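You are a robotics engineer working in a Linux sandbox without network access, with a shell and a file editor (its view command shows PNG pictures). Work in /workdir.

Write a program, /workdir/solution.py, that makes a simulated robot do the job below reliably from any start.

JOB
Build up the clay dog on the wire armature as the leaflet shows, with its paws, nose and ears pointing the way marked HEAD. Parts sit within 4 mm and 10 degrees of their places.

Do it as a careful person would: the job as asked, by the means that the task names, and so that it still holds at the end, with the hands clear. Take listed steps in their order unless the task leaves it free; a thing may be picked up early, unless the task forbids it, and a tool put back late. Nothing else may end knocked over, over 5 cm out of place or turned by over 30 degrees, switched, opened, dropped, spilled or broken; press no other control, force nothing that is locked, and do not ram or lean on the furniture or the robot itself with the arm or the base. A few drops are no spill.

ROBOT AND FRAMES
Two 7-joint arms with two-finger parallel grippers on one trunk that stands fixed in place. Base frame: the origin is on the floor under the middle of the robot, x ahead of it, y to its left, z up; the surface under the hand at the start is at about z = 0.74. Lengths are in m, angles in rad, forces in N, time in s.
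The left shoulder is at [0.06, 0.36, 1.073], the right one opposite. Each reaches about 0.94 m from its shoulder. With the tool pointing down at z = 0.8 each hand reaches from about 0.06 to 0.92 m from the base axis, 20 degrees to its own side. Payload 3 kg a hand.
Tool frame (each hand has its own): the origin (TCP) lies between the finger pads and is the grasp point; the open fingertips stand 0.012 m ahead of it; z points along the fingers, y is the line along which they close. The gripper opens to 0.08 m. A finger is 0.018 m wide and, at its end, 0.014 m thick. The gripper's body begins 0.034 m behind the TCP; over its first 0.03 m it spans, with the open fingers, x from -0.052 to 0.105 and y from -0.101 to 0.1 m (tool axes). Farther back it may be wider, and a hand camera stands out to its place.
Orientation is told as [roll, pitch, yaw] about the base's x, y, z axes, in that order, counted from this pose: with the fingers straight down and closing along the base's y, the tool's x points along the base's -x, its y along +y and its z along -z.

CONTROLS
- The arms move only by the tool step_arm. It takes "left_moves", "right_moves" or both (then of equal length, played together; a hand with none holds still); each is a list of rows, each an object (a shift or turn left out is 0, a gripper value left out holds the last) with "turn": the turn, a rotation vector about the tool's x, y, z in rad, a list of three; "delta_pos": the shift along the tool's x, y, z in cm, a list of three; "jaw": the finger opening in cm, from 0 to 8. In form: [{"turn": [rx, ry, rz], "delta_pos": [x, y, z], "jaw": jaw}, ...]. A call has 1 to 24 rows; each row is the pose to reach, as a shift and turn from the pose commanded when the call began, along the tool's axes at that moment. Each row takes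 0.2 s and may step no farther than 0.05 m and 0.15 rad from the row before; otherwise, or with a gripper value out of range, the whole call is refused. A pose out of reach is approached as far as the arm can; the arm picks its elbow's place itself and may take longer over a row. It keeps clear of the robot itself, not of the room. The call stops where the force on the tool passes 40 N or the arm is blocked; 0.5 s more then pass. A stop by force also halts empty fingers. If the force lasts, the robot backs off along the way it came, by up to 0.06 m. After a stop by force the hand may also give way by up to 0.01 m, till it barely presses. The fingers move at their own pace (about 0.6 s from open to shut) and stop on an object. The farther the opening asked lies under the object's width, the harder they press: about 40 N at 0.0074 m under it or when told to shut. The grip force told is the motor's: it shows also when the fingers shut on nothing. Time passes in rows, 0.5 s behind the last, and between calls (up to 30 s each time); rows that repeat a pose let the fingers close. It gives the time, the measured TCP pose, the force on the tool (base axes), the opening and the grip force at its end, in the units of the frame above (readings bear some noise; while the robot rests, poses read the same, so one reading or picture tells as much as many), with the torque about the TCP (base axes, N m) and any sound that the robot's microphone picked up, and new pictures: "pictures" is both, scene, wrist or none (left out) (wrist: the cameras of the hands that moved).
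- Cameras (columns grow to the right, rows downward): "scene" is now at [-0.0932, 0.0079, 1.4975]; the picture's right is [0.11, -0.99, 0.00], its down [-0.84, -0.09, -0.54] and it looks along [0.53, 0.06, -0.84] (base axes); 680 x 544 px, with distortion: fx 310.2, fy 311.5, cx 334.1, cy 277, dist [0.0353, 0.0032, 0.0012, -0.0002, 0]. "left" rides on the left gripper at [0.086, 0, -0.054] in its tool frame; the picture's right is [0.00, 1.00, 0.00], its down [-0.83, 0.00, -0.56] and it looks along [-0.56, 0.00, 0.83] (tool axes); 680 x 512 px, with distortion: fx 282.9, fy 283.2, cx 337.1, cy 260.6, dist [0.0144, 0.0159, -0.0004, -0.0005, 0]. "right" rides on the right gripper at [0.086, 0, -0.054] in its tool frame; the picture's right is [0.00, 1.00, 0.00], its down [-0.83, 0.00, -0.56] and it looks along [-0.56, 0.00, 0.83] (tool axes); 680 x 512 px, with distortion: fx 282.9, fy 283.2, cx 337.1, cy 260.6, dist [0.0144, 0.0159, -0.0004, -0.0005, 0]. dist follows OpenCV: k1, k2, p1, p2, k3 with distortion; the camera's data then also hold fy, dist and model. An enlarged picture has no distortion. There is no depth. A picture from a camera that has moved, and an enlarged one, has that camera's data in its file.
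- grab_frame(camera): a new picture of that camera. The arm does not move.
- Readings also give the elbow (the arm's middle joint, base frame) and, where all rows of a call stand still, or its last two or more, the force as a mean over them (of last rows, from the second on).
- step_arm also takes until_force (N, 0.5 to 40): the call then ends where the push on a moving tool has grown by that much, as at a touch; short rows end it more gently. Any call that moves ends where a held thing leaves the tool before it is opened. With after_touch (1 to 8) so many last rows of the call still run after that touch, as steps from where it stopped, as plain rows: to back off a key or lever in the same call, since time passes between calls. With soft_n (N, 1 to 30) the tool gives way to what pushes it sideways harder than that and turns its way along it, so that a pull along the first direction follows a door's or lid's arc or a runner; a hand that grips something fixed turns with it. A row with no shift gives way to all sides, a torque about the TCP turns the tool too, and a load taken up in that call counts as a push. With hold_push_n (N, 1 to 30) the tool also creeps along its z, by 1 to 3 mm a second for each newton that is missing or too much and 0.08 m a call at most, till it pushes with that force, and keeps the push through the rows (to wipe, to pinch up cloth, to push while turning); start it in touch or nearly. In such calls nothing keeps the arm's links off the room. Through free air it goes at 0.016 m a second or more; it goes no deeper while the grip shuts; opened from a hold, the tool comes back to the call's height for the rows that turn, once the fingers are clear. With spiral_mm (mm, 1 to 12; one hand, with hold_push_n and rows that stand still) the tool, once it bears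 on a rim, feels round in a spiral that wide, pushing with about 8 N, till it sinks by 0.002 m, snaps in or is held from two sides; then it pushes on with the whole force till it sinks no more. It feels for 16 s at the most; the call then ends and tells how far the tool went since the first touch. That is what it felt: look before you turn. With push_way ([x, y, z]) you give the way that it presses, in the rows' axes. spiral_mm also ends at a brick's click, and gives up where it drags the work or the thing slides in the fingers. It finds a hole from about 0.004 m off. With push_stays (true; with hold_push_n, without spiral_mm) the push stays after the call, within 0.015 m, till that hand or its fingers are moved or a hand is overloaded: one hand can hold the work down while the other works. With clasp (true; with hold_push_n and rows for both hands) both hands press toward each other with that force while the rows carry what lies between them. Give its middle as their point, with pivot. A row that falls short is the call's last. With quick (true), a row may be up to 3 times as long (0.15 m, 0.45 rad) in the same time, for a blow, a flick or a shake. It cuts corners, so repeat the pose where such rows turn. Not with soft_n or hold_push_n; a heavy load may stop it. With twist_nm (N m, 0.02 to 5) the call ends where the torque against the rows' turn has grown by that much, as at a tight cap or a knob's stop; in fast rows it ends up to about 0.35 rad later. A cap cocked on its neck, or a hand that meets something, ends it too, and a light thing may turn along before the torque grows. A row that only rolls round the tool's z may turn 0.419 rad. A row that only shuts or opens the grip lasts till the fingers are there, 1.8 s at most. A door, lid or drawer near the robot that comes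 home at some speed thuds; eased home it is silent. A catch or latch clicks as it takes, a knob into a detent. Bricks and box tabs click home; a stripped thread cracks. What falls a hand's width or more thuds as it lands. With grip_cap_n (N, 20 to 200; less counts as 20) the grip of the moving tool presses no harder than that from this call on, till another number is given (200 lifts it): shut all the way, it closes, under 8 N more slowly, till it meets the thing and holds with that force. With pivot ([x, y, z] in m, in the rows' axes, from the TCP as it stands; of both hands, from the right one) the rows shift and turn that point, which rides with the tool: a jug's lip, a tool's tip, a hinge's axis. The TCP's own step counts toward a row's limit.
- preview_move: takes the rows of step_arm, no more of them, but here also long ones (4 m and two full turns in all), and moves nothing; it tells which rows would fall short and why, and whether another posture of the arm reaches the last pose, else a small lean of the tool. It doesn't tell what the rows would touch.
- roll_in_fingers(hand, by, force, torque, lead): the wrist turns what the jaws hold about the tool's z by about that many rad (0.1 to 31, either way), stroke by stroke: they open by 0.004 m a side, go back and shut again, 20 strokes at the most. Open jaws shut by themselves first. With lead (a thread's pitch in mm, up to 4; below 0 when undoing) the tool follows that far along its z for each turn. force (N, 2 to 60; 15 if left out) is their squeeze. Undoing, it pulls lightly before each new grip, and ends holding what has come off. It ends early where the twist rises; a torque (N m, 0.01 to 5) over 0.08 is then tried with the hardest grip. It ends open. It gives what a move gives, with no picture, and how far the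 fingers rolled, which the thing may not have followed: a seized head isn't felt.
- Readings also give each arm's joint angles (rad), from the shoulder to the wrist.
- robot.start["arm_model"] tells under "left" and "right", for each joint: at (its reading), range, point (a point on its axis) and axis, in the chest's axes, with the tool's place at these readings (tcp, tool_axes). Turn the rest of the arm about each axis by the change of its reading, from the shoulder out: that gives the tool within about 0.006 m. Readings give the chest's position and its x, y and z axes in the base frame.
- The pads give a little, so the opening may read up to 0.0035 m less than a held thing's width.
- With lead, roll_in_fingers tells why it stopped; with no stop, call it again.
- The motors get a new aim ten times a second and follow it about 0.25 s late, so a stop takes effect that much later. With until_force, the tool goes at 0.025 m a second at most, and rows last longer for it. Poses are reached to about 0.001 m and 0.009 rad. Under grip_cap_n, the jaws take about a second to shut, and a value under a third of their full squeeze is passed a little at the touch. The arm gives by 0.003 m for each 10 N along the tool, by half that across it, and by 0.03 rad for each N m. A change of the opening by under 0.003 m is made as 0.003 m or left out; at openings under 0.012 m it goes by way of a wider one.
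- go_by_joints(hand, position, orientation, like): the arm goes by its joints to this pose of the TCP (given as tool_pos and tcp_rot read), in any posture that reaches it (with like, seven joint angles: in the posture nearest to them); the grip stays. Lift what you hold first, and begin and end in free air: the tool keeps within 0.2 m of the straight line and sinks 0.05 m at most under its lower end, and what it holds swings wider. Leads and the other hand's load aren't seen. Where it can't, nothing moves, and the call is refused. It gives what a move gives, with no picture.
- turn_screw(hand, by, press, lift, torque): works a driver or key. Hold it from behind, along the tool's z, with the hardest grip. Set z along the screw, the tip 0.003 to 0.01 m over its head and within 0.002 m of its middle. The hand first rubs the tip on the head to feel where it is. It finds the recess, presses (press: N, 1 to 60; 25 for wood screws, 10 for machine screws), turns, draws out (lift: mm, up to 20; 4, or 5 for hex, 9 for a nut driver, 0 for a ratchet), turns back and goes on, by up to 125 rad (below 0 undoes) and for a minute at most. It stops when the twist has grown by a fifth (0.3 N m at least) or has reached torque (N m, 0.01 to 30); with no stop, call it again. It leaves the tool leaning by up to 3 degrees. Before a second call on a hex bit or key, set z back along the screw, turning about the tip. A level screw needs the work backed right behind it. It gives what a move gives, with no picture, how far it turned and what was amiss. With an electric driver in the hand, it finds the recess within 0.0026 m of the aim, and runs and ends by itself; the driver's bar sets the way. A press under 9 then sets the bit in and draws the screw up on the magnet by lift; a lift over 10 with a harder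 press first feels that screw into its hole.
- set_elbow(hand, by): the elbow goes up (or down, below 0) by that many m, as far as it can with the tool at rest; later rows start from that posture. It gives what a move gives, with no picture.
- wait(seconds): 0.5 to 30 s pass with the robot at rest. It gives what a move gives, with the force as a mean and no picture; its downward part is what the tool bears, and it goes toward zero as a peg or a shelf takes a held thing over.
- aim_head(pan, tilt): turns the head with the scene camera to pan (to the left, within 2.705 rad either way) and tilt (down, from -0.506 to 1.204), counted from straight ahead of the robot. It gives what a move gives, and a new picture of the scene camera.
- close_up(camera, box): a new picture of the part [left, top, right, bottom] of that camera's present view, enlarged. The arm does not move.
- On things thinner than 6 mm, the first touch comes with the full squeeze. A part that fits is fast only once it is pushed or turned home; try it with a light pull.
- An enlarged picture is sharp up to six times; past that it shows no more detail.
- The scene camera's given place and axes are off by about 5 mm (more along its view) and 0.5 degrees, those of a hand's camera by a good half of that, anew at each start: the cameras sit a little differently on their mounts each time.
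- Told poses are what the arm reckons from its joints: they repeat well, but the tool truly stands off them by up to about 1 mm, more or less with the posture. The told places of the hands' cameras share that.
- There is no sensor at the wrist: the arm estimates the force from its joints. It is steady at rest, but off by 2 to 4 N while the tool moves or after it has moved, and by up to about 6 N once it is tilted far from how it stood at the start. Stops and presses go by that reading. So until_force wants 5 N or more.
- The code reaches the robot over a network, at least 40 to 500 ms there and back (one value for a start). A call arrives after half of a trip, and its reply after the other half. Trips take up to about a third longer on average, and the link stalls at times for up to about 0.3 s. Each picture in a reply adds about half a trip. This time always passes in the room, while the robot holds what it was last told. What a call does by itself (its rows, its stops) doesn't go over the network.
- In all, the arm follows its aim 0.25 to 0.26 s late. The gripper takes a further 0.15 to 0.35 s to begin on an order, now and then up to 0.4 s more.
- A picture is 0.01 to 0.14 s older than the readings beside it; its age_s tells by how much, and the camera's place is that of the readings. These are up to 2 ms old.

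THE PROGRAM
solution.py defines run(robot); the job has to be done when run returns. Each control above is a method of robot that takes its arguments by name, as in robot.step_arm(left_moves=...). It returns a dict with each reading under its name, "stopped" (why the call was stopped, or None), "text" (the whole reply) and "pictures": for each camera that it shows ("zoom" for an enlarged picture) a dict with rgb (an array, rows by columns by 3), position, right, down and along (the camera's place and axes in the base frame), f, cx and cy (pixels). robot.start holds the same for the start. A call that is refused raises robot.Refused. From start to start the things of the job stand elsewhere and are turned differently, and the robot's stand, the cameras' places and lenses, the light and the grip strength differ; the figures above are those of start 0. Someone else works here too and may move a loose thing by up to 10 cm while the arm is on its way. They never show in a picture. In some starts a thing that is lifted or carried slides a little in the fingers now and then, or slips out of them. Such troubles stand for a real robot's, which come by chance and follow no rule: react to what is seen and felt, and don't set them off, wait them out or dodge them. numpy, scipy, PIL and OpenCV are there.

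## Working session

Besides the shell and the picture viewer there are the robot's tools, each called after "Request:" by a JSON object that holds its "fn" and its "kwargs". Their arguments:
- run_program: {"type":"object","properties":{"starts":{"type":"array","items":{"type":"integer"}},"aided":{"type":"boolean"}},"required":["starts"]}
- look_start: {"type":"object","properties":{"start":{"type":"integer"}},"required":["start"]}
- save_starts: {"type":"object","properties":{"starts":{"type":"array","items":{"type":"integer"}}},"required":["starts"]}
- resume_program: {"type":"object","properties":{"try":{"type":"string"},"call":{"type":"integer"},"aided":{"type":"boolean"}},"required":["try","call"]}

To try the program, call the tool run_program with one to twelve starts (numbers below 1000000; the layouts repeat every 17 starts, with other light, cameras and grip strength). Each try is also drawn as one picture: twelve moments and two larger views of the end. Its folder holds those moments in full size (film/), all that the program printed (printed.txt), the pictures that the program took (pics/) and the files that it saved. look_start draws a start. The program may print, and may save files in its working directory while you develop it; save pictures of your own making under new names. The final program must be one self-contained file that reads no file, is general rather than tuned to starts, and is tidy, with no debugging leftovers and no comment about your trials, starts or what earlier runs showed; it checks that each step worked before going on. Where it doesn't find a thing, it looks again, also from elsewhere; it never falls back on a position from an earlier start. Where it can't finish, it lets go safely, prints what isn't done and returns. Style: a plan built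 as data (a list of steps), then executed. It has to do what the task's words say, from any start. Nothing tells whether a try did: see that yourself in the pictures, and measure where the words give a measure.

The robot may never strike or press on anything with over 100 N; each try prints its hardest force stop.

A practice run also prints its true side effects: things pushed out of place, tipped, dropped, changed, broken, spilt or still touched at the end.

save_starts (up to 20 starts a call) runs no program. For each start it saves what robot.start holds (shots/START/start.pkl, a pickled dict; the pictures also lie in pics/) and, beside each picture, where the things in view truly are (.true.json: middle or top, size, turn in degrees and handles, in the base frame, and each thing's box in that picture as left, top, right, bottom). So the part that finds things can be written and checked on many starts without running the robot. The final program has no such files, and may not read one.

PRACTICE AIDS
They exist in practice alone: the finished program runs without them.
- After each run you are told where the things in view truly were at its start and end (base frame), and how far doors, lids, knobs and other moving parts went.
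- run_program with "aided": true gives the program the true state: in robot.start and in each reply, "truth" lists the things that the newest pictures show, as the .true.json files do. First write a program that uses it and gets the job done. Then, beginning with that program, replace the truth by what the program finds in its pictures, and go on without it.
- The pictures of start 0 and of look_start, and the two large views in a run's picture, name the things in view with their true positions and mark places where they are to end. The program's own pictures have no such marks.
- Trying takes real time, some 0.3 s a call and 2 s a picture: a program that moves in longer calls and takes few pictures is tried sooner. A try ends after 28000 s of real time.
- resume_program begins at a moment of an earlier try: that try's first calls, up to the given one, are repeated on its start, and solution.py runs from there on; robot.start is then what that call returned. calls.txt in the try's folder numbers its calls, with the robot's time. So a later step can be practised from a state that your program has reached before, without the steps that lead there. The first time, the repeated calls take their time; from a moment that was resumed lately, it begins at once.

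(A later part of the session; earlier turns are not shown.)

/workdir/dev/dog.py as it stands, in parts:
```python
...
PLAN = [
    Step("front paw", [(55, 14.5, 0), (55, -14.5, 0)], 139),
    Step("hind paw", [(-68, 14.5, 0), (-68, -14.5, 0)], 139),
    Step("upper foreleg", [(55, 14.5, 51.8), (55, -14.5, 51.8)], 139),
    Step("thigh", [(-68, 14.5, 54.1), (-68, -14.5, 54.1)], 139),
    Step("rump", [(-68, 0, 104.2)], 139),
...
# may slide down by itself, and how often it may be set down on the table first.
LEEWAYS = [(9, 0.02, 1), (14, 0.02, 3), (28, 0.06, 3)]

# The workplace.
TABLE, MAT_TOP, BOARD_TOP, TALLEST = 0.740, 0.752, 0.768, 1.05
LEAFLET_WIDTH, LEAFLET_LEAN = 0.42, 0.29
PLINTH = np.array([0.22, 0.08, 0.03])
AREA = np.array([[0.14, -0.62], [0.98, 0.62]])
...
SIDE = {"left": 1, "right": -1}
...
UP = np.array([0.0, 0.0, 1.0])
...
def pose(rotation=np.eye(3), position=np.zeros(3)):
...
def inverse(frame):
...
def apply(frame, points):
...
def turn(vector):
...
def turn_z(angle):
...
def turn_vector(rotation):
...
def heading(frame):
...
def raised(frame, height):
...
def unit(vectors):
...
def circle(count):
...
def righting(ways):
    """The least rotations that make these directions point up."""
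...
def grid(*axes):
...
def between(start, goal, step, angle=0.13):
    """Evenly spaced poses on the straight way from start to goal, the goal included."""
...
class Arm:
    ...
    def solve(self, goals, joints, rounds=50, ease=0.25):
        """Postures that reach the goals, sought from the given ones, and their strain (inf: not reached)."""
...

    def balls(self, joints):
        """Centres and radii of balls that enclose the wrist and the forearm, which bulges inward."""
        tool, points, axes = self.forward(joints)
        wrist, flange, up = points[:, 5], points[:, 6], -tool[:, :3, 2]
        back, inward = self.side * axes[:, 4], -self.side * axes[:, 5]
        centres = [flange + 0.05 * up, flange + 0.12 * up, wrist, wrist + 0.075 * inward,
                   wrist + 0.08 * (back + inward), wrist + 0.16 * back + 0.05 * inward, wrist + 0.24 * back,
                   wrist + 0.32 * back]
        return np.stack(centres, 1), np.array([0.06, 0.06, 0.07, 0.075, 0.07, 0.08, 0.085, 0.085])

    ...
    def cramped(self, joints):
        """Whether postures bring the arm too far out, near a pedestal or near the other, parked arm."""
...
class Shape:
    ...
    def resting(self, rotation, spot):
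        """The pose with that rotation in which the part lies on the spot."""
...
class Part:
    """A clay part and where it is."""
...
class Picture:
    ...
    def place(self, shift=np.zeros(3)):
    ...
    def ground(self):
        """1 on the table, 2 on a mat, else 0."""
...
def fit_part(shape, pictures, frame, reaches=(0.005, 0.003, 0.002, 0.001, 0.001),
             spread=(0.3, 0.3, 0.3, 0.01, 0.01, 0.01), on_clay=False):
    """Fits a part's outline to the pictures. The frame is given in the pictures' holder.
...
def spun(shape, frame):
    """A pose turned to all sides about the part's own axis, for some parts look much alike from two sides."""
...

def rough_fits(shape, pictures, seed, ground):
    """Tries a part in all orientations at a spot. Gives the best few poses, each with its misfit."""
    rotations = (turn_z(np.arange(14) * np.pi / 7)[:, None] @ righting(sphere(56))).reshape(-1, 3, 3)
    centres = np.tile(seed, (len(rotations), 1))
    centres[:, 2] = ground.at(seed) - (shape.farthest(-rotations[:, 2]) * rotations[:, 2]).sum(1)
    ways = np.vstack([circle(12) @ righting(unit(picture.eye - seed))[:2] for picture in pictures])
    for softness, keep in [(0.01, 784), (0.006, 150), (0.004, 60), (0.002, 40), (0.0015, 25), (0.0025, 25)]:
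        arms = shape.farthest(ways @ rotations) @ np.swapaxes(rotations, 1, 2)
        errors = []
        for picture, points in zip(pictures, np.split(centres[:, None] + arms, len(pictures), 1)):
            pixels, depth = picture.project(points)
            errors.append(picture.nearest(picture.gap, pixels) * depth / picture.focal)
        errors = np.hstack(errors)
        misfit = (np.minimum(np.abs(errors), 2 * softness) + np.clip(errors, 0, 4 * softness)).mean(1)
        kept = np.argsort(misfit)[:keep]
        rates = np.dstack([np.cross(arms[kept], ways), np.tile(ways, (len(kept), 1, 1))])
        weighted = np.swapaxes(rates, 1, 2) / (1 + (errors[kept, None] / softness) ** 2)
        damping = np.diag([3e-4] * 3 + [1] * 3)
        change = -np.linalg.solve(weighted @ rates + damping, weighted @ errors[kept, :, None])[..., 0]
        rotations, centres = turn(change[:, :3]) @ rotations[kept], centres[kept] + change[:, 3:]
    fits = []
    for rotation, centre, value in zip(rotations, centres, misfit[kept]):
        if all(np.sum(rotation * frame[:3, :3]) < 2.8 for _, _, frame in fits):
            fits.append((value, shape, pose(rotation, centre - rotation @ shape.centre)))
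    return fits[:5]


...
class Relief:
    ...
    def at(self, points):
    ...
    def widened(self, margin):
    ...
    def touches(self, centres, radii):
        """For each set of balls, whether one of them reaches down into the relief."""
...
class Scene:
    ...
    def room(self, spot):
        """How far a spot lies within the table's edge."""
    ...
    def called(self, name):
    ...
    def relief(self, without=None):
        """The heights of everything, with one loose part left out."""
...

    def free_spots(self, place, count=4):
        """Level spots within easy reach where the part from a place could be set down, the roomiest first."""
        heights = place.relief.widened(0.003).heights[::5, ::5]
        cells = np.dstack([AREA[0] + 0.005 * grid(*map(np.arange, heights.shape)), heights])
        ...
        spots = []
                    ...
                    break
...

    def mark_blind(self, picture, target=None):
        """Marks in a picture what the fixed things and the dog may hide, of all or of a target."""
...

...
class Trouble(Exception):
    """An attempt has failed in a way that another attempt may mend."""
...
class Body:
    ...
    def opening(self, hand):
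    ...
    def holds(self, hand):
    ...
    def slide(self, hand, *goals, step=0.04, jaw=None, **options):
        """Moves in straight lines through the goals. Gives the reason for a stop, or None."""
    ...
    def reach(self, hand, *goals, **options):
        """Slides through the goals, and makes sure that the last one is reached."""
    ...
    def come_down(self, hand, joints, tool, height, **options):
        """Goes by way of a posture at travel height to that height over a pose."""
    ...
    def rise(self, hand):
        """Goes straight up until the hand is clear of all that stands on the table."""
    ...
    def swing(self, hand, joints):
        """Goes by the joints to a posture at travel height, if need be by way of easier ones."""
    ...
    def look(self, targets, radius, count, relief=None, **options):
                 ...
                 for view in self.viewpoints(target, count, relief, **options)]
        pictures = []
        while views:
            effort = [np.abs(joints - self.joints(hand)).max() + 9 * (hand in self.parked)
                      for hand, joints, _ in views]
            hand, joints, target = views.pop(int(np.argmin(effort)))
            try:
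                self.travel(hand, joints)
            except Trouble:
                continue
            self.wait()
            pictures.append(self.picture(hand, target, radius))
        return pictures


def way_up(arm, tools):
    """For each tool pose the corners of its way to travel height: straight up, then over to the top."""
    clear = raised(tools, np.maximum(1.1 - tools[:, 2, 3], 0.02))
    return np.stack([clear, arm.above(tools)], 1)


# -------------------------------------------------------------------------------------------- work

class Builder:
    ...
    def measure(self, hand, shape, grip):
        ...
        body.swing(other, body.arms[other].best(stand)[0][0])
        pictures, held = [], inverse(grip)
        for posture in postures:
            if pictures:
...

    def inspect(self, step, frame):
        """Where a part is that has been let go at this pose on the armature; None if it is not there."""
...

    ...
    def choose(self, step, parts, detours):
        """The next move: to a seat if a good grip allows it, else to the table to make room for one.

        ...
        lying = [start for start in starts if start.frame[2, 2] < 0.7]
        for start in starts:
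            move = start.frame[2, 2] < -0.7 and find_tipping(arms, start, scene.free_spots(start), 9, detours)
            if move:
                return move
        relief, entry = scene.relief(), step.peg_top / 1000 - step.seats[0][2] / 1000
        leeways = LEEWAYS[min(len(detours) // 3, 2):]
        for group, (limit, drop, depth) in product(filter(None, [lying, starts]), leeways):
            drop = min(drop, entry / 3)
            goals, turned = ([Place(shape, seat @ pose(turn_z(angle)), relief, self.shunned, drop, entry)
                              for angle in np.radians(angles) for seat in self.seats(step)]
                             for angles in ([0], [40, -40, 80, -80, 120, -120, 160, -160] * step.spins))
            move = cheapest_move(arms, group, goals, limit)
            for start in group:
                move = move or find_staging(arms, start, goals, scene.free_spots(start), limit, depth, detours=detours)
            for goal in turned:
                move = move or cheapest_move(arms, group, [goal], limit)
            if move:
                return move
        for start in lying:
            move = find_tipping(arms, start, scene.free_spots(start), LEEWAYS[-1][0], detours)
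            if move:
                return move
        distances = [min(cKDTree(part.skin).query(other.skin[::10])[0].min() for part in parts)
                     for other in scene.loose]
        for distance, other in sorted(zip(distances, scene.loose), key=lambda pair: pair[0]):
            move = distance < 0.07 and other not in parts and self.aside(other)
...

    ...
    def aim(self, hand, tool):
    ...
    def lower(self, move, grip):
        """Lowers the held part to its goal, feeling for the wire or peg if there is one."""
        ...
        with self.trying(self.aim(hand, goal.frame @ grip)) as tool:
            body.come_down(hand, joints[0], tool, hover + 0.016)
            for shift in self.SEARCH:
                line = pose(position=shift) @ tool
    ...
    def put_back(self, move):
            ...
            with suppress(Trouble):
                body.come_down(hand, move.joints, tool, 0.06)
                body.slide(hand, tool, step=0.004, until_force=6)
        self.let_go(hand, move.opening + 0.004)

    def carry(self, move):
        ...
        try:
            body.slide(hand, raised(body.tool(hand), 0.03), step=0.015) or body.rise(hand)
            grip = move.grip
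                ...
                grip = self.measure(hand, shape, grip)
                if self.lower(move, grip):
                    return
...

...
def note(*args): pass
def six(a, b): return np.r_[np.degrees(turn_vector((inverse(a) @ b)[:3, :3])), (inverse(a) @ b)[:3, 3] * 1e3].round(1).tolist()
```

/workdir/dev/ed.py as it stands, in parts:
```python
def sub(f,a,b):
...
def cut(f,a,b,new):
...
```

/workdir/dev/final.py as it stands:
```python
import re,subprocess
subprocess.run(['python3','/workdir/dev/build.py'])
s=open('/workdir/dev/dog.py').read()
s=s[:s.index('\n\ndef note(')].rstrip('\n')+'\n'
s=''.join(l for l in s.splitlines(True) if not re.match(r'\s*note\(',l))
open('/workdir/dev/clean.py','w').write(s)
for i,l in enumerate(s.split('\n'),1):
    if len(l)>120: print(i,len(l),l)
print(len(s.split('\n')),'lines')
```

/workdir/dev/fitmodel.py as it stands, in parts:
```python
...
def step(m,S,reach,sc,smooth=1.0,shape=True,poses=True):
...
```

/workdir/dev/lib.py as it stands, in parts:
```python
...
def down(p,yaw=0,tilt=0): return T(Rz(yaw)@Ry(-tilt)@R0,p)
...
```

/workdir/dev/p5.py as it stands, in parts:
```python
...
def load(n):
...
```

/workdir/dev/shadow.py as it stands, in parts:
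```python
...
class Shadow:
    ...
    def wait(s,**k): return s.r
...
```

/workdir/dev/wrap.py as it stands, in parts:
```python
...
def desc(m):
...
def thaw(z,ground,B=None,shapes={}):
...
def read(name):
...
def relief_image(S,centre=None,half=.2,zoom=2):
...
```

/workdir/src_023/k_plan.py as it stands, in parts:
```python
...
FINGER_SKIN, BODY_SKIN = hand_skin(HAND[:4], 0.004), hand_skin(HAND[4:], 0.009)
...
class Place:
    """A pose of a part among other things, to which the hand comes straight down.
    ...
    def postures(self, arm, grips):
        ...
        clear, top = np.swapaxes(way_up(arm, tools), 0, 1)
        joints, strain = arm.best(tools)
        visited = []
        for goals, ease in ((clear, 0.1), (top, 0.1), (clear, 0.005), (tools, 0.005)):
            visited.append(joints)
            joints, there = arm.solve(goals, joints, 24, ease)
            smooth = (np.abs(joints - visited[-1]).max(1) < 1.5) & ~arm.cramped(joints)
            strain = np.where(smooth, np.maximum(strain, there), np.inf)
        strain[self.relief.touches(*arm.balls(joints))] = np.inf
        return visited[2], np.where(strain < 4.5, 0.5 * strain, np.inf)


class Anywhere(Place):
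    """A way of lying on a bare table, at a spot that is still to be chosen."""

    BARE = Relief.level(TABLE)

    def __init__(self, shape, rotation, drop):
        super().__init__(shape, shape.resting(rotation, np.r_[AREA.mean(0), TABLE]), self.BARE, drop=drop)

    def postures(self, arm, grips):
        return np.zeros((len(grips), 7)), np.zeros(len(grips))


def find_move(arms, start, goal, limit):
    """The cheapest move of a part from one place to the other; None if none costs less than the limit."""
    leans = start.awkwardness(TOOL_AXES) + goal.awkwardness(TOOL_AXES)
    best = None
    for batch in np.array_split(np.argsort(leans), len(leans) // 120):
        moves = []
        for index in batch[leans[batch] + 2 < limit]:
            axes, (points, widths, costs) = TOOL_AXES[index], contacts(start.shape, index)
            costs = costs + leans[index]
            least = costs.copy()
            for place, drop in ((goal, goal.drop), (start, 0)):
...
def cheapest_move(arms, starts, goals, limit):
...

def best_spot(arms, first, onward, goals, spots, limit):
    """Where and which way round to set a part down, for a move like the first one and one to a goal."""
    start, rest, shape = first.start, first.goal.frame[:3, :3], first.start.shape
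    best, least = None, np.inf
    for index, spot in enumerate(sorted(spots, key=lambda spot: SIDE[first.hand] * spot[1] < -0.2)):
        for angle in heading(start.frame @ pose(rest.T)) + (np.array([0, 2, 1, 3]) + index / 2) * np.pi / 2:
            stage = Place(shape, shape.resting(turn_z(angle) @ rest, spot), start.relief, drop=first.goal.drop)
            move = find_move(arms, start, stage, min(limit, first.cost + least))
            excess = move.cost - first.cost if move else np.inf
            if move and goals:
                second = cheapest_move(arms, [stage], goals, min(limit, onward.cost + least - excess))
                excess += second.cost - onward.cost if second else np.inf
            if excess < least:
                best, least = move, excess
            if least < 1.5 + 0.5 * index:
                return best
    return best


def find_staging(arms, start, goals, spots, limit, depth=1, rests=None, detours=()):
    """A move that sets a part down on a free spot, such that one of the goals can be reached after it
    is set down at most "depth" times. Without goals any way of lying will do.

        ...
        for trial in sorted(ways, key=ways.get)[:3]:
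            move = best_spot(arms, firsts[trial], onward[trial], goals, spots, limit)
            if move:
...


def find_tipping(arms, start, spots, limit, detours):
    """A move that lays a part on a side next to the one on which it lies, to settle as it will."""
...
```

```bash
cd /workdir/dev; cat > e3.py <<'EOF'
from ed import *
sub('a_head','''    def balls(self, joints):''','''    def follow(self, joints, way, ease, relief=None):
        """The postures in which the arm ends up after a series of poses, and the worst strain on the way."""
        worst = np.zeros(len(joints))
        for goals in way:
            before, (joints, strain) = joints, self.solve(goals, joints, 24, ease)
            smooth = (np.abs(joints - before).max(1) < 1.5) & ~self.cramped(joints)
            worst = np.where(smooth, np.maximum(worst, strain), np.inf)
            if relief:
                worst[relief.touches(*self.balls(joints))] = np.inf
        return joints, worst

    def balls(self, joints):''')
cut('k_plan','''        joints, strain = arm.best(tools)
        visited = []''','class Anywhere','''        joints, strain = arm.best(tools)
        joints, rising = arm.follow(joints, [clear, top], 0.1)
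        strain = np.max([strain, rising, arm.follow(joints, [clear, tools], 0.005, self.relief)[1]], 0)
        return joints, np.where(strain < 4.5, 0.5 * strain, np.inf)


class Nearby(Place):
    """A place close to where a part lies, with another side of it up. On its way there the part stays low."""

    def __init__(self, start, up, spot):
        rotation = righting(start.frame[:3, :3] @ up) @ start.frame[:3, :3]
        super().__init__(start.shape, start.shape.resting(rotation, spot), start.relief, drop=0.003)
        self.start = start

    @cached_property
    def way(self):
        """The poses through which the part passes, from above where it lies to above here."""
        about = pose(position=self.shape.centre)
        first, last = self.start.frame @ about, self.frame @ about
        frames = np.vstack([first[None], between(first, last, 0.03, 0.35)]) @ inverse(about)
        skins = apply(frames, self.shape.skin[::5])
        return raised(frames, (self.relief.widened(0.006).at(skins) - skins[..., 2]).max() + 0.02)

    def postures(self, arm, grips):
        first, last = (np.swapaxes(way_up(arm, place.frame @ grips), 0, 1) for place in (self.start, self))
        way = np.concatenate([first[:1], self.way[:, None] @ grips, [self.frame @ grips], last])
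        joints, strain = arm.follow(self.start.postures(arm, grips)[0], way, 0.005, self.relief)
        hands = apply(way.reshape(-1, 4, 4), BODY_SKIN[::3, :3]).reshape(len(way), len(grips), -1, 3)
        strain[(self.relief.widened(0.006).at(hands) > hands[..., 2]).any((0, 2))] = np.inf
        return joints, np.where(strain < 4.5, 0.5 * strain, np.inf)


''')
cut('k_plan','def best_spot','def find_staging','''def best_spot(arms, first, onward, goals, spots, limit):
    """Where and which way round to set a part down, for a move like the first one and then like the onward one.

    "goals" gives the goals of that onward move for each place."""
    start, rest, shape = first.start, first.goal.frame[:3, :3], first.start.shape
    best, least = None, np.inf
    for index, spot in enumerate(sorted(spots, key=lambda spot: SIDE[first.hand] * spot[1] < -0.2)):
        for angle in heading(start.frame @ pose(rest.T)) + (np.array([0, 2, 1, 3]) + index / 2) * np.pi / 2:
            stage = Place(shape, shape.resting(turn_z(angle) @ rest, spot), start.relief, drop=first.goal.drop)
            move = find_move(arms, start, stage, min(limit, first.cost + least))
            excess = move.cost - first.cost if move else np.inf
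            if move and onward:
                second = cheapest_move(arms, [stage], goals(stage), min(limit, onward.cost + least - excess))
                excess += second.cost - onward.cost if second else np.inf
            if excess < least:
                best, least = move, excess
            if least < 1.5 + 0.5 * index:
                return best
    return best


''')
sub('k_plan','move = best_spot(arms, firsts[trial], onward[trial], goals, spots, limit)','move = best_spot(arms, firsts[trial], onward[trial], lambda stage: goals, spots, limit)')
open('/workdir/src/k_plan.py','a').write('''

def find_turnover(arms, scene, start, slack):
    """A low move that stands a lying part up, or lays one that is upside down on its side. Where this
    costs over "slack" more than on a bare table, a move with a sure grip to a better spot comes first.

    A part that stands firmly may be let go leaning."""
    shape, up = start.shape, start.frame[2, :3]
    if up[2] < -0.7:
        ups = circle(12) @ start.frame[:2, :3]
    else:
        lean = max([firmness - 0.2 for rest, firmness in shape.rests if rest[2, 2] > 0.9] + [0])
        ups = [np.cos(lean) * UP + np.sin(lean) * unit(up * [1, 1, 0])]

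    def goals(place):
        return [Nearby(place, side, spot) for spot in scene.free_spots(place, near=True) for side in ups]
    same = Anywhere(shape, start.frame[:3, :3], 0.005)
    onward = cheapest_move(arms, [same], [Anywhere(shape, righting(side), 0.003) for side in ups], RISKIEST)
    if onward is None:
        return None
    first = find_move(arms, start, same, SURE)
    for limit in (min(onward.cost + slack, RISKIEST), RISKIEST):
        move = cheapest_move(arms, [start], goals(start), limit)
        move = move or first and best_spot(arms, first, onward, goals, scene.free_spots(start), limit)
        if move:
            return move
    return None
''')
sub('a_head','''LEEWAYS = [(9, 0.02, 1), (14, 0.02, 3), (28, 0.06, 3)]
''','''LEEWAYS = [(9, 0.02, 1), (14, 0.02, 3), (28, 0.06, 3)]
# A lying part goes straight to its seat only with a sure grip. Else it is first stood up where it lies,
# for which a poorer grip will do, as it cannot fall far. These are the highest costs for the two.
SURE, RISKIEST = 7, 22
''')
cut('f_scene','    def free_spots','    def mark_blind','''    def free_spots(self, place, near=False):
        """Level spots, within easy reach or near by, where the part from a place could be set down."""
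        heights = place.relief.widened(0.003).heights[::5, ::5]
        cells = np.dstack([AREA[0] + 0.005 * grid(*map(np.arange, heights.shape)), heights])
        level = ndimage.distance_transform_edt(ndimage.morphological_gradient(heights, 3) < 0.001) * 0.005
        clear = ndimage.distance_transform_edt(heights < MAT_TOP + 0.012) * 0.005
        aside = (np.abs(cells[..., :2] - [0.46, 0]) - [0.1, 0.3]).clip(0).sum(2)
        if near:
            aside = 2 * np.linalg.norm((cells - apply(place.frame, place.shape.centre))[..., :2], axis=2)
        merit = np.minimum(clear, 0.13) - 0.3 * aside - 0.02 * (heights > TABLE + 0.005)
        usable = (level > place.shape.radius + 0.01 * (not near)) & (heights < MAT_TOP + 0.001) & (aside < 0.25)
        spots = []
        for spot in cells[usable][np.argsort(-merit[usable])]:
            if all(np.linalg.norm(spot - other) > 0.12 for other in spots) and self.room(spot) > 0.08:
                spots.append(spot)
                if len(spots) == (2 if near else 4):
                    break
        return spots

''')
# choose
cut('p_build','''        for start in starts:
            move = start.frame[2, 2] < -0.7''','''        for start in lying:
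            move = find_tipping(arms, start, scene.free_spots(start), LEEWAYS''','''        relief, entry = scene.relief(), step.peg_top / 1000 - step.seats[0][2] / 1000

        def seats(drop, angles=(0,)):
            return [Place(shape, seat @ pose(turn_z(angle)), relief, self.shunned, min(drop, entry / 3), entry)
                    for angle in np.radians(angles) for seat in self.seats(step)]
        move = cheapest_move(arms, lying, seats(LEEWAYS[0][1]), SURE)
        for start in lying if len(detours) < 7 else ():
            move = move or find_turnover(arms, scene, start, 6 + 2 * len(detours))
        if move:
            return move
        leeways = LEEWAYS[min(sum(not isinstance(place, Nearby) for place in detours) // 3, 2):]
        for group, (limit, drop, depth) in product(filter(None, [lying, starts]), leeways):
            goals = seats(drop)
            move = cheapest_move(arms, group, goals, limit + 2 * bool(detours))
            for start in group:
                move = move or find_staging(arms, start, goals, scene.free_spots(start), limit, depth, detours=detours)
            for goal in seats(drop, [40, -40, 80, -80, 120, -120, 160, -160] * step.spins):
                move = move or cheapest_move(arms, group, [goal], limit)
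            if move:
                return move
''')
# glance
cut('p_build','''        pictures, held = [], inverse(grip)
        for posture in postures:''','    def inspect','''        pictures = []
        for posture in postures:
            if pictures:
                body.swing(hand, posture)
            pictures.append(self.held_picture(hand, other, shape, grip))
        return fit_grip(shape, pictures, grip)

    def glance(self, hand, shape, grip):
        """The true grip, as far as the holding hand's own camera shows it."""
        return fit_grip(shape, [self.held_picture(hand, hand, shape, grip)], grip, True)

    def held_picture(self, hand, camera, shape, grip):
        """A picture of the part in one hand, taken with the camera of that hand or the other."""
        body = self.body
        body.wait()
        tool = body.tool(hand)
        picture = body.picture(camera, apply(tool @ inverse(grip), shape.centre), shape.radius + 0.015, camera == hand)
        picture.holder, picture.screen = tool, (tool, body.opening(hand))
        return picture

''')
sub('e_fit','def rough_fits','''def fit_grip(shape, pictures, grip, rough=False):
    """The tool's true pose in the frame of a held part, from pictures and the grip that was meant."""
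    held = inverse(grip)
    fits = [fit_part(shape, pictures, frame) for frame in spun(shape, held)[:1 if rough else 8]]
    if max(fit.match for fit in fits) < 0.7:
        pivots = pose(turn(np.outer([0, -0.3, 0.3, -0.7, 0.7], [0, 1, 0]))) @ held
        fits += [fit_part(shape, pictures, frame, reaches=(0.012, 0.012, 0.008, 0.005, 0.003, 0.002, 0.001))
                 for frame in pivots]
    part = max(fits, key=lambda fit: fit.match - 0.06 * np.linalg.norm(turn_vector((grip @ fit.frame)[:3, :3])))
    note("glance" if rough else "measure", shape.name, six(held, part.frame), round(part.match, 2))
    if rough:
        return grip
    if part.match < 0.35:
        raise Trouble(f"the {shape.name} is not seen in the fingers")
    return inverse(part.frame)


def rough_fits''')
sub('p_build','''            body.come_down(hand, joints[0], tool, hover + 0.016)
''','''            if isinstance(goal, Nearby):
                body.reach(hand, *self.aim(hand, goal.way @ grip), step=0.015)
            else:
                body.come_down(hand, joints[0], tool, hover + 0.016)
''')
sub('p_build','''                body.come_down(hand, move.joints, tool, 0.06)
''','''                if isinstance(move.goal, Nearby):
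                    body.reach(hand, self.aim(hand, move.goal.way[0] @ move.grip), step=0.015)
                else:
                    body.come_down(hand, move.joints, tool, 0.06)
''')
cut('p_build','''            body.slide(hand, raised(body.tool(hand), 0.03), step=0.015) or body.rise(hand)''','''                if self.lower(move, grip)''','''            low = isinstance(move.goal, Nearby)
            body.slide(hand, raised(body.tool(hand), 0.03), step=0.015) or low or body.rise(hand)
            grip = move.grip
            if not low and body.holds(hand):
                self.glance(hand, shape, grip)
            for _ in range(3):
                if not body.holds(hand):
                    raise Trouble(f"the {shape.name} slipped")
                grip = (self.glance if low else self.measure)(hand, shape, grip)
''')
EOF
python3 e3.py && python3 final.py && cat shadow.py && ls *.pkl ../shots | head -40
```

```text
2016 lines; longest 127
2004 lines
"""dev only: runs dog.py against the pictures of a clean run, with ideal kinematics"""
from rp import *
import cl,json,copy,os
class Lost(Exception): pass
class Shadow:
    class Refused(Exception): pass
    def __init__(s,run):
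        s.F,s.L=cl.pics(run); n=run.split('start')[-1]; s.start=pickle.load(open(f'/workdir/shots/{n}/start.pkl','rb')); s.r={k:v for k,v in s.start.items() if k!='pictures'}; s.r['stopped']=None
        s.arms={h:Arm(s.start,h) for h in SIDE}; s.J={c:json.load(open(f.replace('.png','.json'))) for c,f in s.F.items()}; s.n=0; s.used=set(); s.width=.03
    def tool(s,h): b=Body.__new__(Body); b.reading=s.r; return b.tool(h)
    def put(s,h,T,q):
        s.r=dict(s.r); s.r[h+'_tool_pos']=T[:3,3].tolist(); s.r[h+'_tcp_rot']=Rotation.from_matrix(T[:3,:3]@POINTING_DOWN).as_euler('xyz').tolist(); s.r[h+'_joint angles']=q.tolist(); return s.r
    def wait(s,**k): return s.r
    def go_by_joints(s,hand,position,orientation,like): q=np.array(like); return s.put(hand,s.arms[hand].forward(q[None])[0][0],q)
    def step_arm(s,**k):
        h='left' if 'left_moves' in k else 'right'; T0=s.tool(h); q=np.array(s.r[h+'_joint angles'])[None]; T=T0; jaw=None
        for row in k[h+'_moves']:
            T=T0@pose(turn(row.get('turn',[0,0,0.])),np.array(row.get('delta_pos',[0,0,0]))/100); q,_=s.arms[h].solve(T[None],q,10,.005); jaw=row.get('jaw',jaw)
        s.put(h,T,q[0])
        if jaw is not None: s.r[h+'_grip_width']=jaw/100 if jaw else s.width; s.r[h+'_grip_force']=0 if jaw else 25
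        return s.r
    def shot(s,c):
        j=dict(s.J[c]); j['rgb']=np.array(Image.open(s.F[c]).convert('RGB')); return j
    def close_up(s,camera,box):
        T=s.tool(camera); eye=apply(T,CAMERA_AT); ax=T[:3,:3]@CAMERA_AXES[:,2]; c0=[c for c in s.F if c not in s.used]
        d=[np.linalg.norm(eye-s.J[c]['position'])+.2*np.linalg.norm(ax-s.J[c]['along'])+1e-5*k for k,c in enumerate(c0[:50])]; k=int(np.argmin(d))
        if d[k]>.012: raise Lost('no picture near call %d: %.3f'%(c0[0],d[k]))
        c=c0[k]; s.used.add(c); s.n=c; s.last=getattr(s,'last',[])+[c]; return dict(s.r,pictures=dict(zoom=s.shot(c)))
    def skip_to(s,c): s.used={k for k in s.F if k<c}
def mapped(run):
    f='/workdir/dev/ses/shadow_%s.pkl'%run.split('start')[-1]; rb=Shadow(run); B=Builder(rb)
    if not os.path.exists(f):
        B.withdraw(); B.map_table(); pickle.dump((wrap.freeze(B),B.scene.ground.heights),open(f,'wb'))
    z,g=pickle.load(open(f,'rb')); wrap.thaw(z,g,B); return rb,B
def build_upto(B,name):
    S=B.scene
    for st in PLAN:
        if st.part==name: return st
        S.loose=[p for p in S.loose if p.shape.name!=st.part]; S.built+=[Part(B.shapes[st.part],S.armature@pose(position=np.array(x)/1e3)) for x in st.seats]
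if __name__=='__main__':
    rb,B=mapped(sys.argv[1]); show(B.scene); print(rb.n)
grips0.pkl
grips1.pkl
holds.pkl
rows.pkl

../shots:
0
1
10
11
12
13
14
15
16
196
2
205
212
23
27
3
4
40
44
5
6
7
8
9
```

```bash
cd /workdir/dev; export OMP_NUM_THREADS=1 OPENBLAS_NUM_THREADS=1; ls ../runs/*/states.pkl | sed 's/.*runs.//;s/.states.pkl//' | tr '\n' ' '; cat > m3.py <<'EOF'
from shadow import *
import time
seen=set(); k=0
for d in sorted(glob.glob('/workdir/runs/*/states.pkl'))[::-1]:
    run=os.path.dirname(d); n=int(run.split('start')[-1])
    if n%17 in seen or not os.path.exists(run+'/ground.npz'): continue
    L=wrap.read(d)
    if len(L)<14: continue
    seen.add(n%17); k+=1
    if k%2!=int(sys.argv[1]): continue
    g=np.load(run+'/ground.npz')['g']; done=set()
    for c,name,z in L[1:]:
        if name in done: continue
        done.add(name); B=wrap.thaw(z,g); st=[p for p in PLAN if p.part==name][0]; parts=B.scene.called(name)
        if all(p.frame[2,2]>.7 for p in parts): continue
        det=[]
        for i in range(5):
            t=time.process_time()
            try: m=B.choose(st,B.scene.called(name),det)
            except Trouble as e: print(n,name,e); break
            print(n,n%17,name,type(m.goal).__name__,'seat' if m.goal.entry else '',wrap.desc(m),'%.0fs'%(time.process_time()-t),flush=True)
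            if m.goal.entry: break
            det.append(m.goal); F=m.goal.frame
            if isinstance(m.goal,Nearby) and F[2,2]>.7:
                c0=apply(F,m.goal.shape.centre); F=m.goal.shape.resting(righting(F[:3,2])@F[:3,:3],np.r_[c0[:2],apply(F,m.goal.shape.skin)[:,2].min()])
            B.scene.loose=[p for p in B.scene.loose if p.frame is not m.start.frame]+[Part(m.goal.shape,F)]
EOF
(timeout 560 python3 m3.py 0 > m3_0.txt 2>&1 &); timeout 560 python3 m3.py 1 > m3_1.txt 2>&1; cat m3_0.txt m3_1.txt
```

```text
014_start108 014_start112 015_start119 015_start122 015_start124 015_start127 015_start130 015_start131 016_start136 016_start137 016_start140 016_start141 016_start144 016_start147 016_start148 017_start155 017_start156 017_start159 017_start160 017_start162 017_start163 017_start166 017_start167 017_start168 017_start169 018_start170 018_start171 018_start172 018_start173 018_start174 018_start175 018_start178 018_start181 018_start182 018_start185 019_start170 020_start170 182 12 neck Place  3.5 l w35 | (0.412 0.347) up 94 tilt+13 roll -9 az   0 c0.0 drop0 | (0.444 -0.091) up 94 tilt+13 roll -9 az -90 c0.0 drop0 13s
182 12 neck Nearby  4.8 l w35 | (0.444 -0.091) up 94 tilt-17 roll -9 az -90 c0.0 drop0 | (0.452 0.040) up 27 tilt+48 roll+10 az -90 c0.0 drop0 2s
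182 12 neck Place seat 1.1 r w33 | (0.454 0.050) up  0 tilt -0 roll -0 az 174 c0.0 drop0 | (0.602 0.063) up  0 tilt +0 roll +0 az  90 c0.0 drop0 1s
178 8 head Place  3.4 l w38 | (0.489 0.448) up 94 tilt +5 roll-11 az   4 c0.0 drop0 | (0.578 -0.284) up 94 tilt +5 roll-11 az  49 c0.0 drop0 47s
178 8 head Nearby  12.1 r w40 | (0.578 -0.284) up 94 tilt +4 roll-16 az -40 c0.0 drop0 | (0.587 -0.291) up 34 tilt+56 roll+16 az -41 c0.0 drop0 2s
178 8 head Place seat 1.5 r w36 | (0.584 -0.284) up  0 tilt +0 roll -0 az-174 c0.0 drop0 | (0.500 0.122) up  0 tilt +0 roll +0 az  93 c0.0 drop0 2s
172 2 upper foreleg Place  14.8 l w30 | (0.316 0.364) up 86 tilt+34 roll +1 az  15 c0.0 drop0 | (0.343 0.188) up 88 tilt+32 roll +2 az -75 c0.0 drop0 31s
172 2 upper foreleg Place  4.6 r w51 | (0.343 0.188) up 88 tilt+16 roll +1 az 151 c0.0 drop0 | (0.502 -0.373) up 88 tilt+16 roll +1 az -29 c0.0 drop0 9s
172 2 upper foreleg Nearby  14.5 r w23 | (0.502 -0.373) up 88 tilt-28 roll+16 az  74 c0.7 drop0 | (0.545 -0.509) up  3 tilt+57 roll +1 az  59 c0.0 drop0 2s
172 2 upper foreleg Place seat 3.5 r w31 | (0.315 0.009) up  0 tilt+15 roll +0 az  69 c0.0 drop0 | (0.515 0.105) up  0 tilt+15 roll +0 az   8 c1.2 drop5 5s
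170 0 ribcage Place  6.9 r w61 | (0.393 -0.143) up 66 tilt +2 roll +5 az 176 c0.0 drop0 | (0.323 0.018) up 66 tilt +2 roll +5 az 131 c0.0 drop0 34s
170 0 ribcage Nearby  7.8 l w69 | (0.323 0.018) up 66 tilt-20 roll -6 az-143 c0.7 drop0 | (0.347 -0.089) up  8 tilt+37 roll -1 az-140 c0.7 drop0 3s
170 0 ribcage Place seat 1.3 l w48 | (0.351 -0.086) up  0 tilt +0 roll +0 az -42 c0.0 drop0 | (0.501 0.002) up  0 tilt +0 roll +0 az -90 c0.0 drop0 1s
170 0 neck Place seat 5.8 l w35 | (0.590 0.395) up 95 tilt+48 roll -9 az  85 c0.0 drop0 | (0.501 0.063) up  0 tilt-45 roll+15 az-180 c0.0 drop0 1s
170 0 ear Place  4.7 l w15 | (0.394 0.350) up100 tilt+20 roll -2 az  -4 c0.0 drop0 | (0.358 0.161) up 97 tilt+23 roll -7 az  41 c0.9 drop3 14s
170 0 ear Place  2.4 r w15 | (0.358 0.161) up 97 tilt +8 roll +0 az  42 c0.0 drop0 | (0.360 0.154) up 97 tilt +8 roll +0 az  -3 c0.0 drop0 15s
170 0 ear Nearby  9.6 r w15 | (0.360 0.154) up 97 tilt+52 roll -0 az 177 c0.0 drop0 | (0.359 0.274) up 21 tilt-24 roll -0 az 177 c0.5 drop2 1s
170 0 ear Place seat 1.5 r w15 | (0.355 0.274) up  0 tilt +0 roll +0 az -10 c0.0 drop0 | (0.491 0.070) up  0 tilt +0 roll +0 az 143 c0.0 drop0 4s
185 15 upper foreleg Place  8.0 l w30 | (0.408 0.422) up 85 tilt+20 roll -5 az -17 c0.0 drop0 | (0.391 0.159) up 84 tilt+21 roll -4 az-107 c0.0 drop0 21s
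185 15 upper foreleg Nearby  10.1 l w30 | (0.391 0.159) up 84 tilt-24 roll -4 az-107 c0.0 drop0 | (0.399 0.183) up  3 tilt+57 roll -0 az-104 c0.0 drop0 2s
185 15 upper foreleg Place seat 3.5 l w31 | (0.718 0.054) up  0 tilt +0 roll -0 az -31 c0.0 drop0 | (0.535 0.055) up  0 tilt +0 roll +0 az  -0 c1.4 drop6 3s
181 11 thigh Place  26.6 r w51 | (0.642 -0.333) up 86 tilt+23 roll +8 az  10 c0.0 drop0 | (0.577 -0.498) up 80 tilt-13 roll -6 az 100 c0.1 drop0 22s
181 11 thigh Place  3.5 r w52 | (0.577 -0.498) up 80 tilt +1 roll +0 az  96 c0.0 drop0 | (0.612 -0.477) up 80 tilt +1 roll +0 az   6 c0.0 drop0 20s
181 11 thigh Nearby  8.1 r w39 | (0.612 -0.477) up 80 tilt+31 roll+12 az -77 c0.0 drop0 | (0.625 -0.509) up  0 tilt-45 roll-15 az -79 c0.1 drop0 2s
181 11 thigh Place seat 3.4 r w24 | (0.543 0.021) up  0 tilt+15 roll +0 az 167 c0.0 drop0 | (0.665 -0.018) up  0 tilt+15 roll +0 az  75 c1.0 drop4 3s
175 5 hind paw Place  6.2 r w24 | (0.385 -0.263) up 90 tilt+12 roll -5 az -23 c2.2 drop0 | (0.563 -0.419) up 90 tilt+12 roll -5 az  67 c0.3 drop1 30s
175 5 hind paw Nearby  9.4 r w25 | (0.563 -0.419) up 90 tilt-30 roll +2 az  97 c0.0 drop0 | (0.686 -0.444) up  2 tilt+58 roll +0 az  95 c0.0 drop0 2s
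175 5 hind paw Place seat 5.7 l w16 | (0.367 -0.079) up  0 tilt+30 roll -0 az -47 c0.0 drop0 | (0.564 0.031) up  0 tilt+30 roll +0 az -90 c2.6 drop2 8s
175 5 thigh Nearby  9.1 l w40 | (0.416 -0.203) up 83 tilt+52 roll -5 az-175 c0.0 drop0 | (0.450 -0.205) up  0 tilt-30 roll -0 az-179 c0.0 drop0 9s
175 5 thigh Place  9.4 r w40 | (0.760 -0.146) up180 tilt-15 roll -0 az -11 c0.0 drop0 | (0.564 -0.450) up180 tilt-15 roll +0 az 169 c0.0 drop0 18s
175 5 thigh Nearby  5.2 r w16 | (0.564 -0.450) up180 tilt-45 roll -0 az  87 c0.0 drop0 | (0.684 -0.416) up 90 tilt+45 roll -3 az  90 c0.0 drop0 6s
175 5 thigh Nearby  3.7 r w24 | (0.684 -0.416) up 90 tilt-30 roll +4 az  90 c0.0 drop0 | (0.684 -0.440) up  0 tilt+60 roll -0 az  86 c0.0 drop0 3s
175 5 thigh Place seat 3.2 r w24 | (0.684 -0.440) up  0 tilt+15 roll +0 az -94 c0.0 drop0 | (0.564 0.031) up  0 tilt+15 roll +0 az  75 c1.0 drop4 4s
173 3 ear Place seat 11.1 r w15 | (0.388 0.226) up100 tilt-11 roll +4 az  25 c0.0 drop0 | (0.540 0.022) up  0 tilt+90 roll +0 az 158 c0.5 drop2 4s
171 1 upper foreleg Nearby  16.7 l w25 | (0.513 0.394) up 86 tilt-26 roll-17 az -55 c0.0 drop0 | (0.505 0.534) up  3 tilt+57 roll -1 az -39 c0.0 drop0 4s
171 1 upper foreleg Place seat 3.6 r w31 | (0.615 -0.007) up  0 tilt +0 roll +0 az 165 c0.0 drop0 | (0.485 0.055) up  0 tilt +0 roll +0 az  -0 c1.4 drop6 5s
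169 16 thigh Place seat 2.8 l w24 | (0.544 -0.184) up  0 tilt-15 roll -0 az  27 c0.0 drop0 | (0.565 -0.019) up  0 tilt-15 roll +0 az-105 c0.9 drop3 15s
166 13 neck Place seat 5.4 l w35 | (0.426 0.492) up 94 tilt+47 roll -8 az  34 c0.0 drop0 | (0.499 0.163) up  0 tilt-45 roll+15 az-178 c0.0 drop0 1s
162 9 upper foreleg Place  5.0 r w21 | (0.387 0.237) up 83 tilt -7 roll +2 az-178 c0.0 drop0 | (0.531 -0.497) up 83 tilt -7 roll +2 az  92 c0.0 drop0 24s
162 9 upper foreleg Nearby  11.1 r w31 | (0.531 -0.497) up 83 tilt+38 roll -6 az  91 c0.0 drop0 | (0.651 -0.477) up  3 tilt-42 roll -0 az  86 c0.0 drop0 2s
162 9 upper foreleg Place seat 3.5 r w31 | (0.651 -0.475) up  0 tilt+15 roll -0 az  63 c0.0 drop0 | (0.535 0.105) up  0 tilt+15 roll +0 az-180 c1.4 drop5 7s
162 9 thigh Nearby  11.9 r w38 | (0.408 -0.345) up 86 tilt-28 roll +9 az 121 c0.0 drop0 | (0.415 -0.375) up  0 tilt+60 roll+15 az  99 c0.0 drop0 3s
162 9 thigh Place seat 2.8 l w24 | (0.415 -0.375) up  0 tilt-15 roll +0 az -21 c0.0 drop0 | (0.564 -0.018) up  0 tilt-15 roll +0 az-105 c0.9 drop3 3s
```

```bash
cd /workdir/dev; export OMP_NUM_THREADS=1 OPENBLAS_NUM_THREADS=1; cat > m4.py <<'EOF'
from shadow import *
ims=[]
for run,name in [('018_start172','upper foreleg'),('018_start181','thigh'),('018_start185','upper foreleg'),('018_start175','thigh')]:
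    run='/workdir/runs/'+run; L=wrap.read(run+'/states.pkl'); g=np.load(run+'/ground.npz')['g']
    c,_,z=[x for x in L[1:] if x[1]==name][0]; B=wrap.thaw(z,g); S=B.scene; arms=B.body.arms
    for p in S.called(name):
        if p.frame[2,2]>.7 or (name=='thigh' and '175' in run and p.frame[2,2]>-.7): continue
        ims.append(wrap.relief_image(S,p.centre,.15,1.5)); sh=p.shape
        A=Anywhere(sh,p.frame[:3,:3],.005); d=lambda m:wrap.desc(m) if m else None
        print(run[-3:],p.frame[2,:3].round(2),'\n bare',d(find_move(arms,A,A,28)),'\n ground',d(find_move(arms,Place(sh,p.frame,S.ground),A,28)),'\n all',d(find_move(arms,Place(sh,p.frame,S.relief(p)),A,28)))
cv2.imwrite('/workdir/v/a.png',np.hstack(ims))
EOF
python3 m4.py
```

```text
172 [-0.5 -0.9  0.1] 
 bare 3.6 l w51 | (0.587 -0.007) up 86 tilt -0 roll -0 az -90 c0.0 drop0 | (0.587 -0.007) up 86 tilt -0 roll -0 az -90 c0.0 drop0 
 ground 14.5 l w30 | (0.316 0.364) up 86 tilt+34 roll +1 az  15 c0.0 drop0 | (0.587 -0.007) up 86 tilt+34 roll +1 az  15 c0.0 drop0 
 all 14.5 l w30 | (0.316 0.364) up 86 tilt+34 roll +1 az  15 c0.0 drop0 | (0.587 -0.007) up 86 tilt+34 roll +1 az  15 c0.0 drop0
181 [ 0.4 -0.9  0.1] 
 bare 3.4 l w53 | (0.564 0.029) up 86 tilt -5 roll -6 az  16 c0.0 drop0 | (0.564 0.029) up 86 tilt -5 roll -6 az  16 c0.0 drop0 
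 ground 8.9 r w38 | (0.642 -0.333) up 86 tilt-28 roll +9 az 105 c0.0 drop0 | (0.564 0.029) up 86 tilt-28 roll +9 az 105 c0.1 drop0 
 all 15.0 r w40 | (0.642 -0.333) up 86 tilt+19 roll +8 az  90 c0.0 drop0 | (0.564 0.029) up 86 tilt+19 roll +8 az  90 c0.1 drop0
185 [0.3 0.9 0.1] 
 bare 2.8 l w22 | (0.586 -0.009) up 85 tilt +5 roll -5 az -17 c0.0 drop0 | (0.586 -0.009) up 85 tilt +5 roll -5 az -17 c0.0 drop0 
 ground 7.6 l w30 | (0.408 0.422) up 85 tilt+20 roll -5 az -17 c0.0 drop0 | (0.586 -0.009) up 85 tilt+20 roll -5 az -17 c0.0 drop0 
 all 7.6 l w30 | (0.408 0.422) up 85 tilt+20 roll -5 az -17 c0.0 drop0 | (0.586 -0.009) up 85 tilt+20 roll -5 az -17 c0.0 drop0
175 [ 0. -0. -1.] 
 bare 0.9 l w24 | (0.561 0.005) up180 tilt -0 roll +0 az-108 c0.0 drop0 | (0.561 0.005) up180 tilt -0 roll +0 az-108 c0.0 drop0 
 ground 9.1 r w40 | (0.760 -0.146) up180 tilt-15 roll -0 az -11 c0.0 drop0 | (0.561 0.005) up180 tilt-15 roll -0 az -11 c0.0 drop0 
 all 9.1 r w40 | (0.760 -0.146) up180 tilt-15 roll -0 az -11 c0.0 drop0 | (0.561 0.005) up180 tilt-15 roll -0 az -11 c0.0 drop0
```

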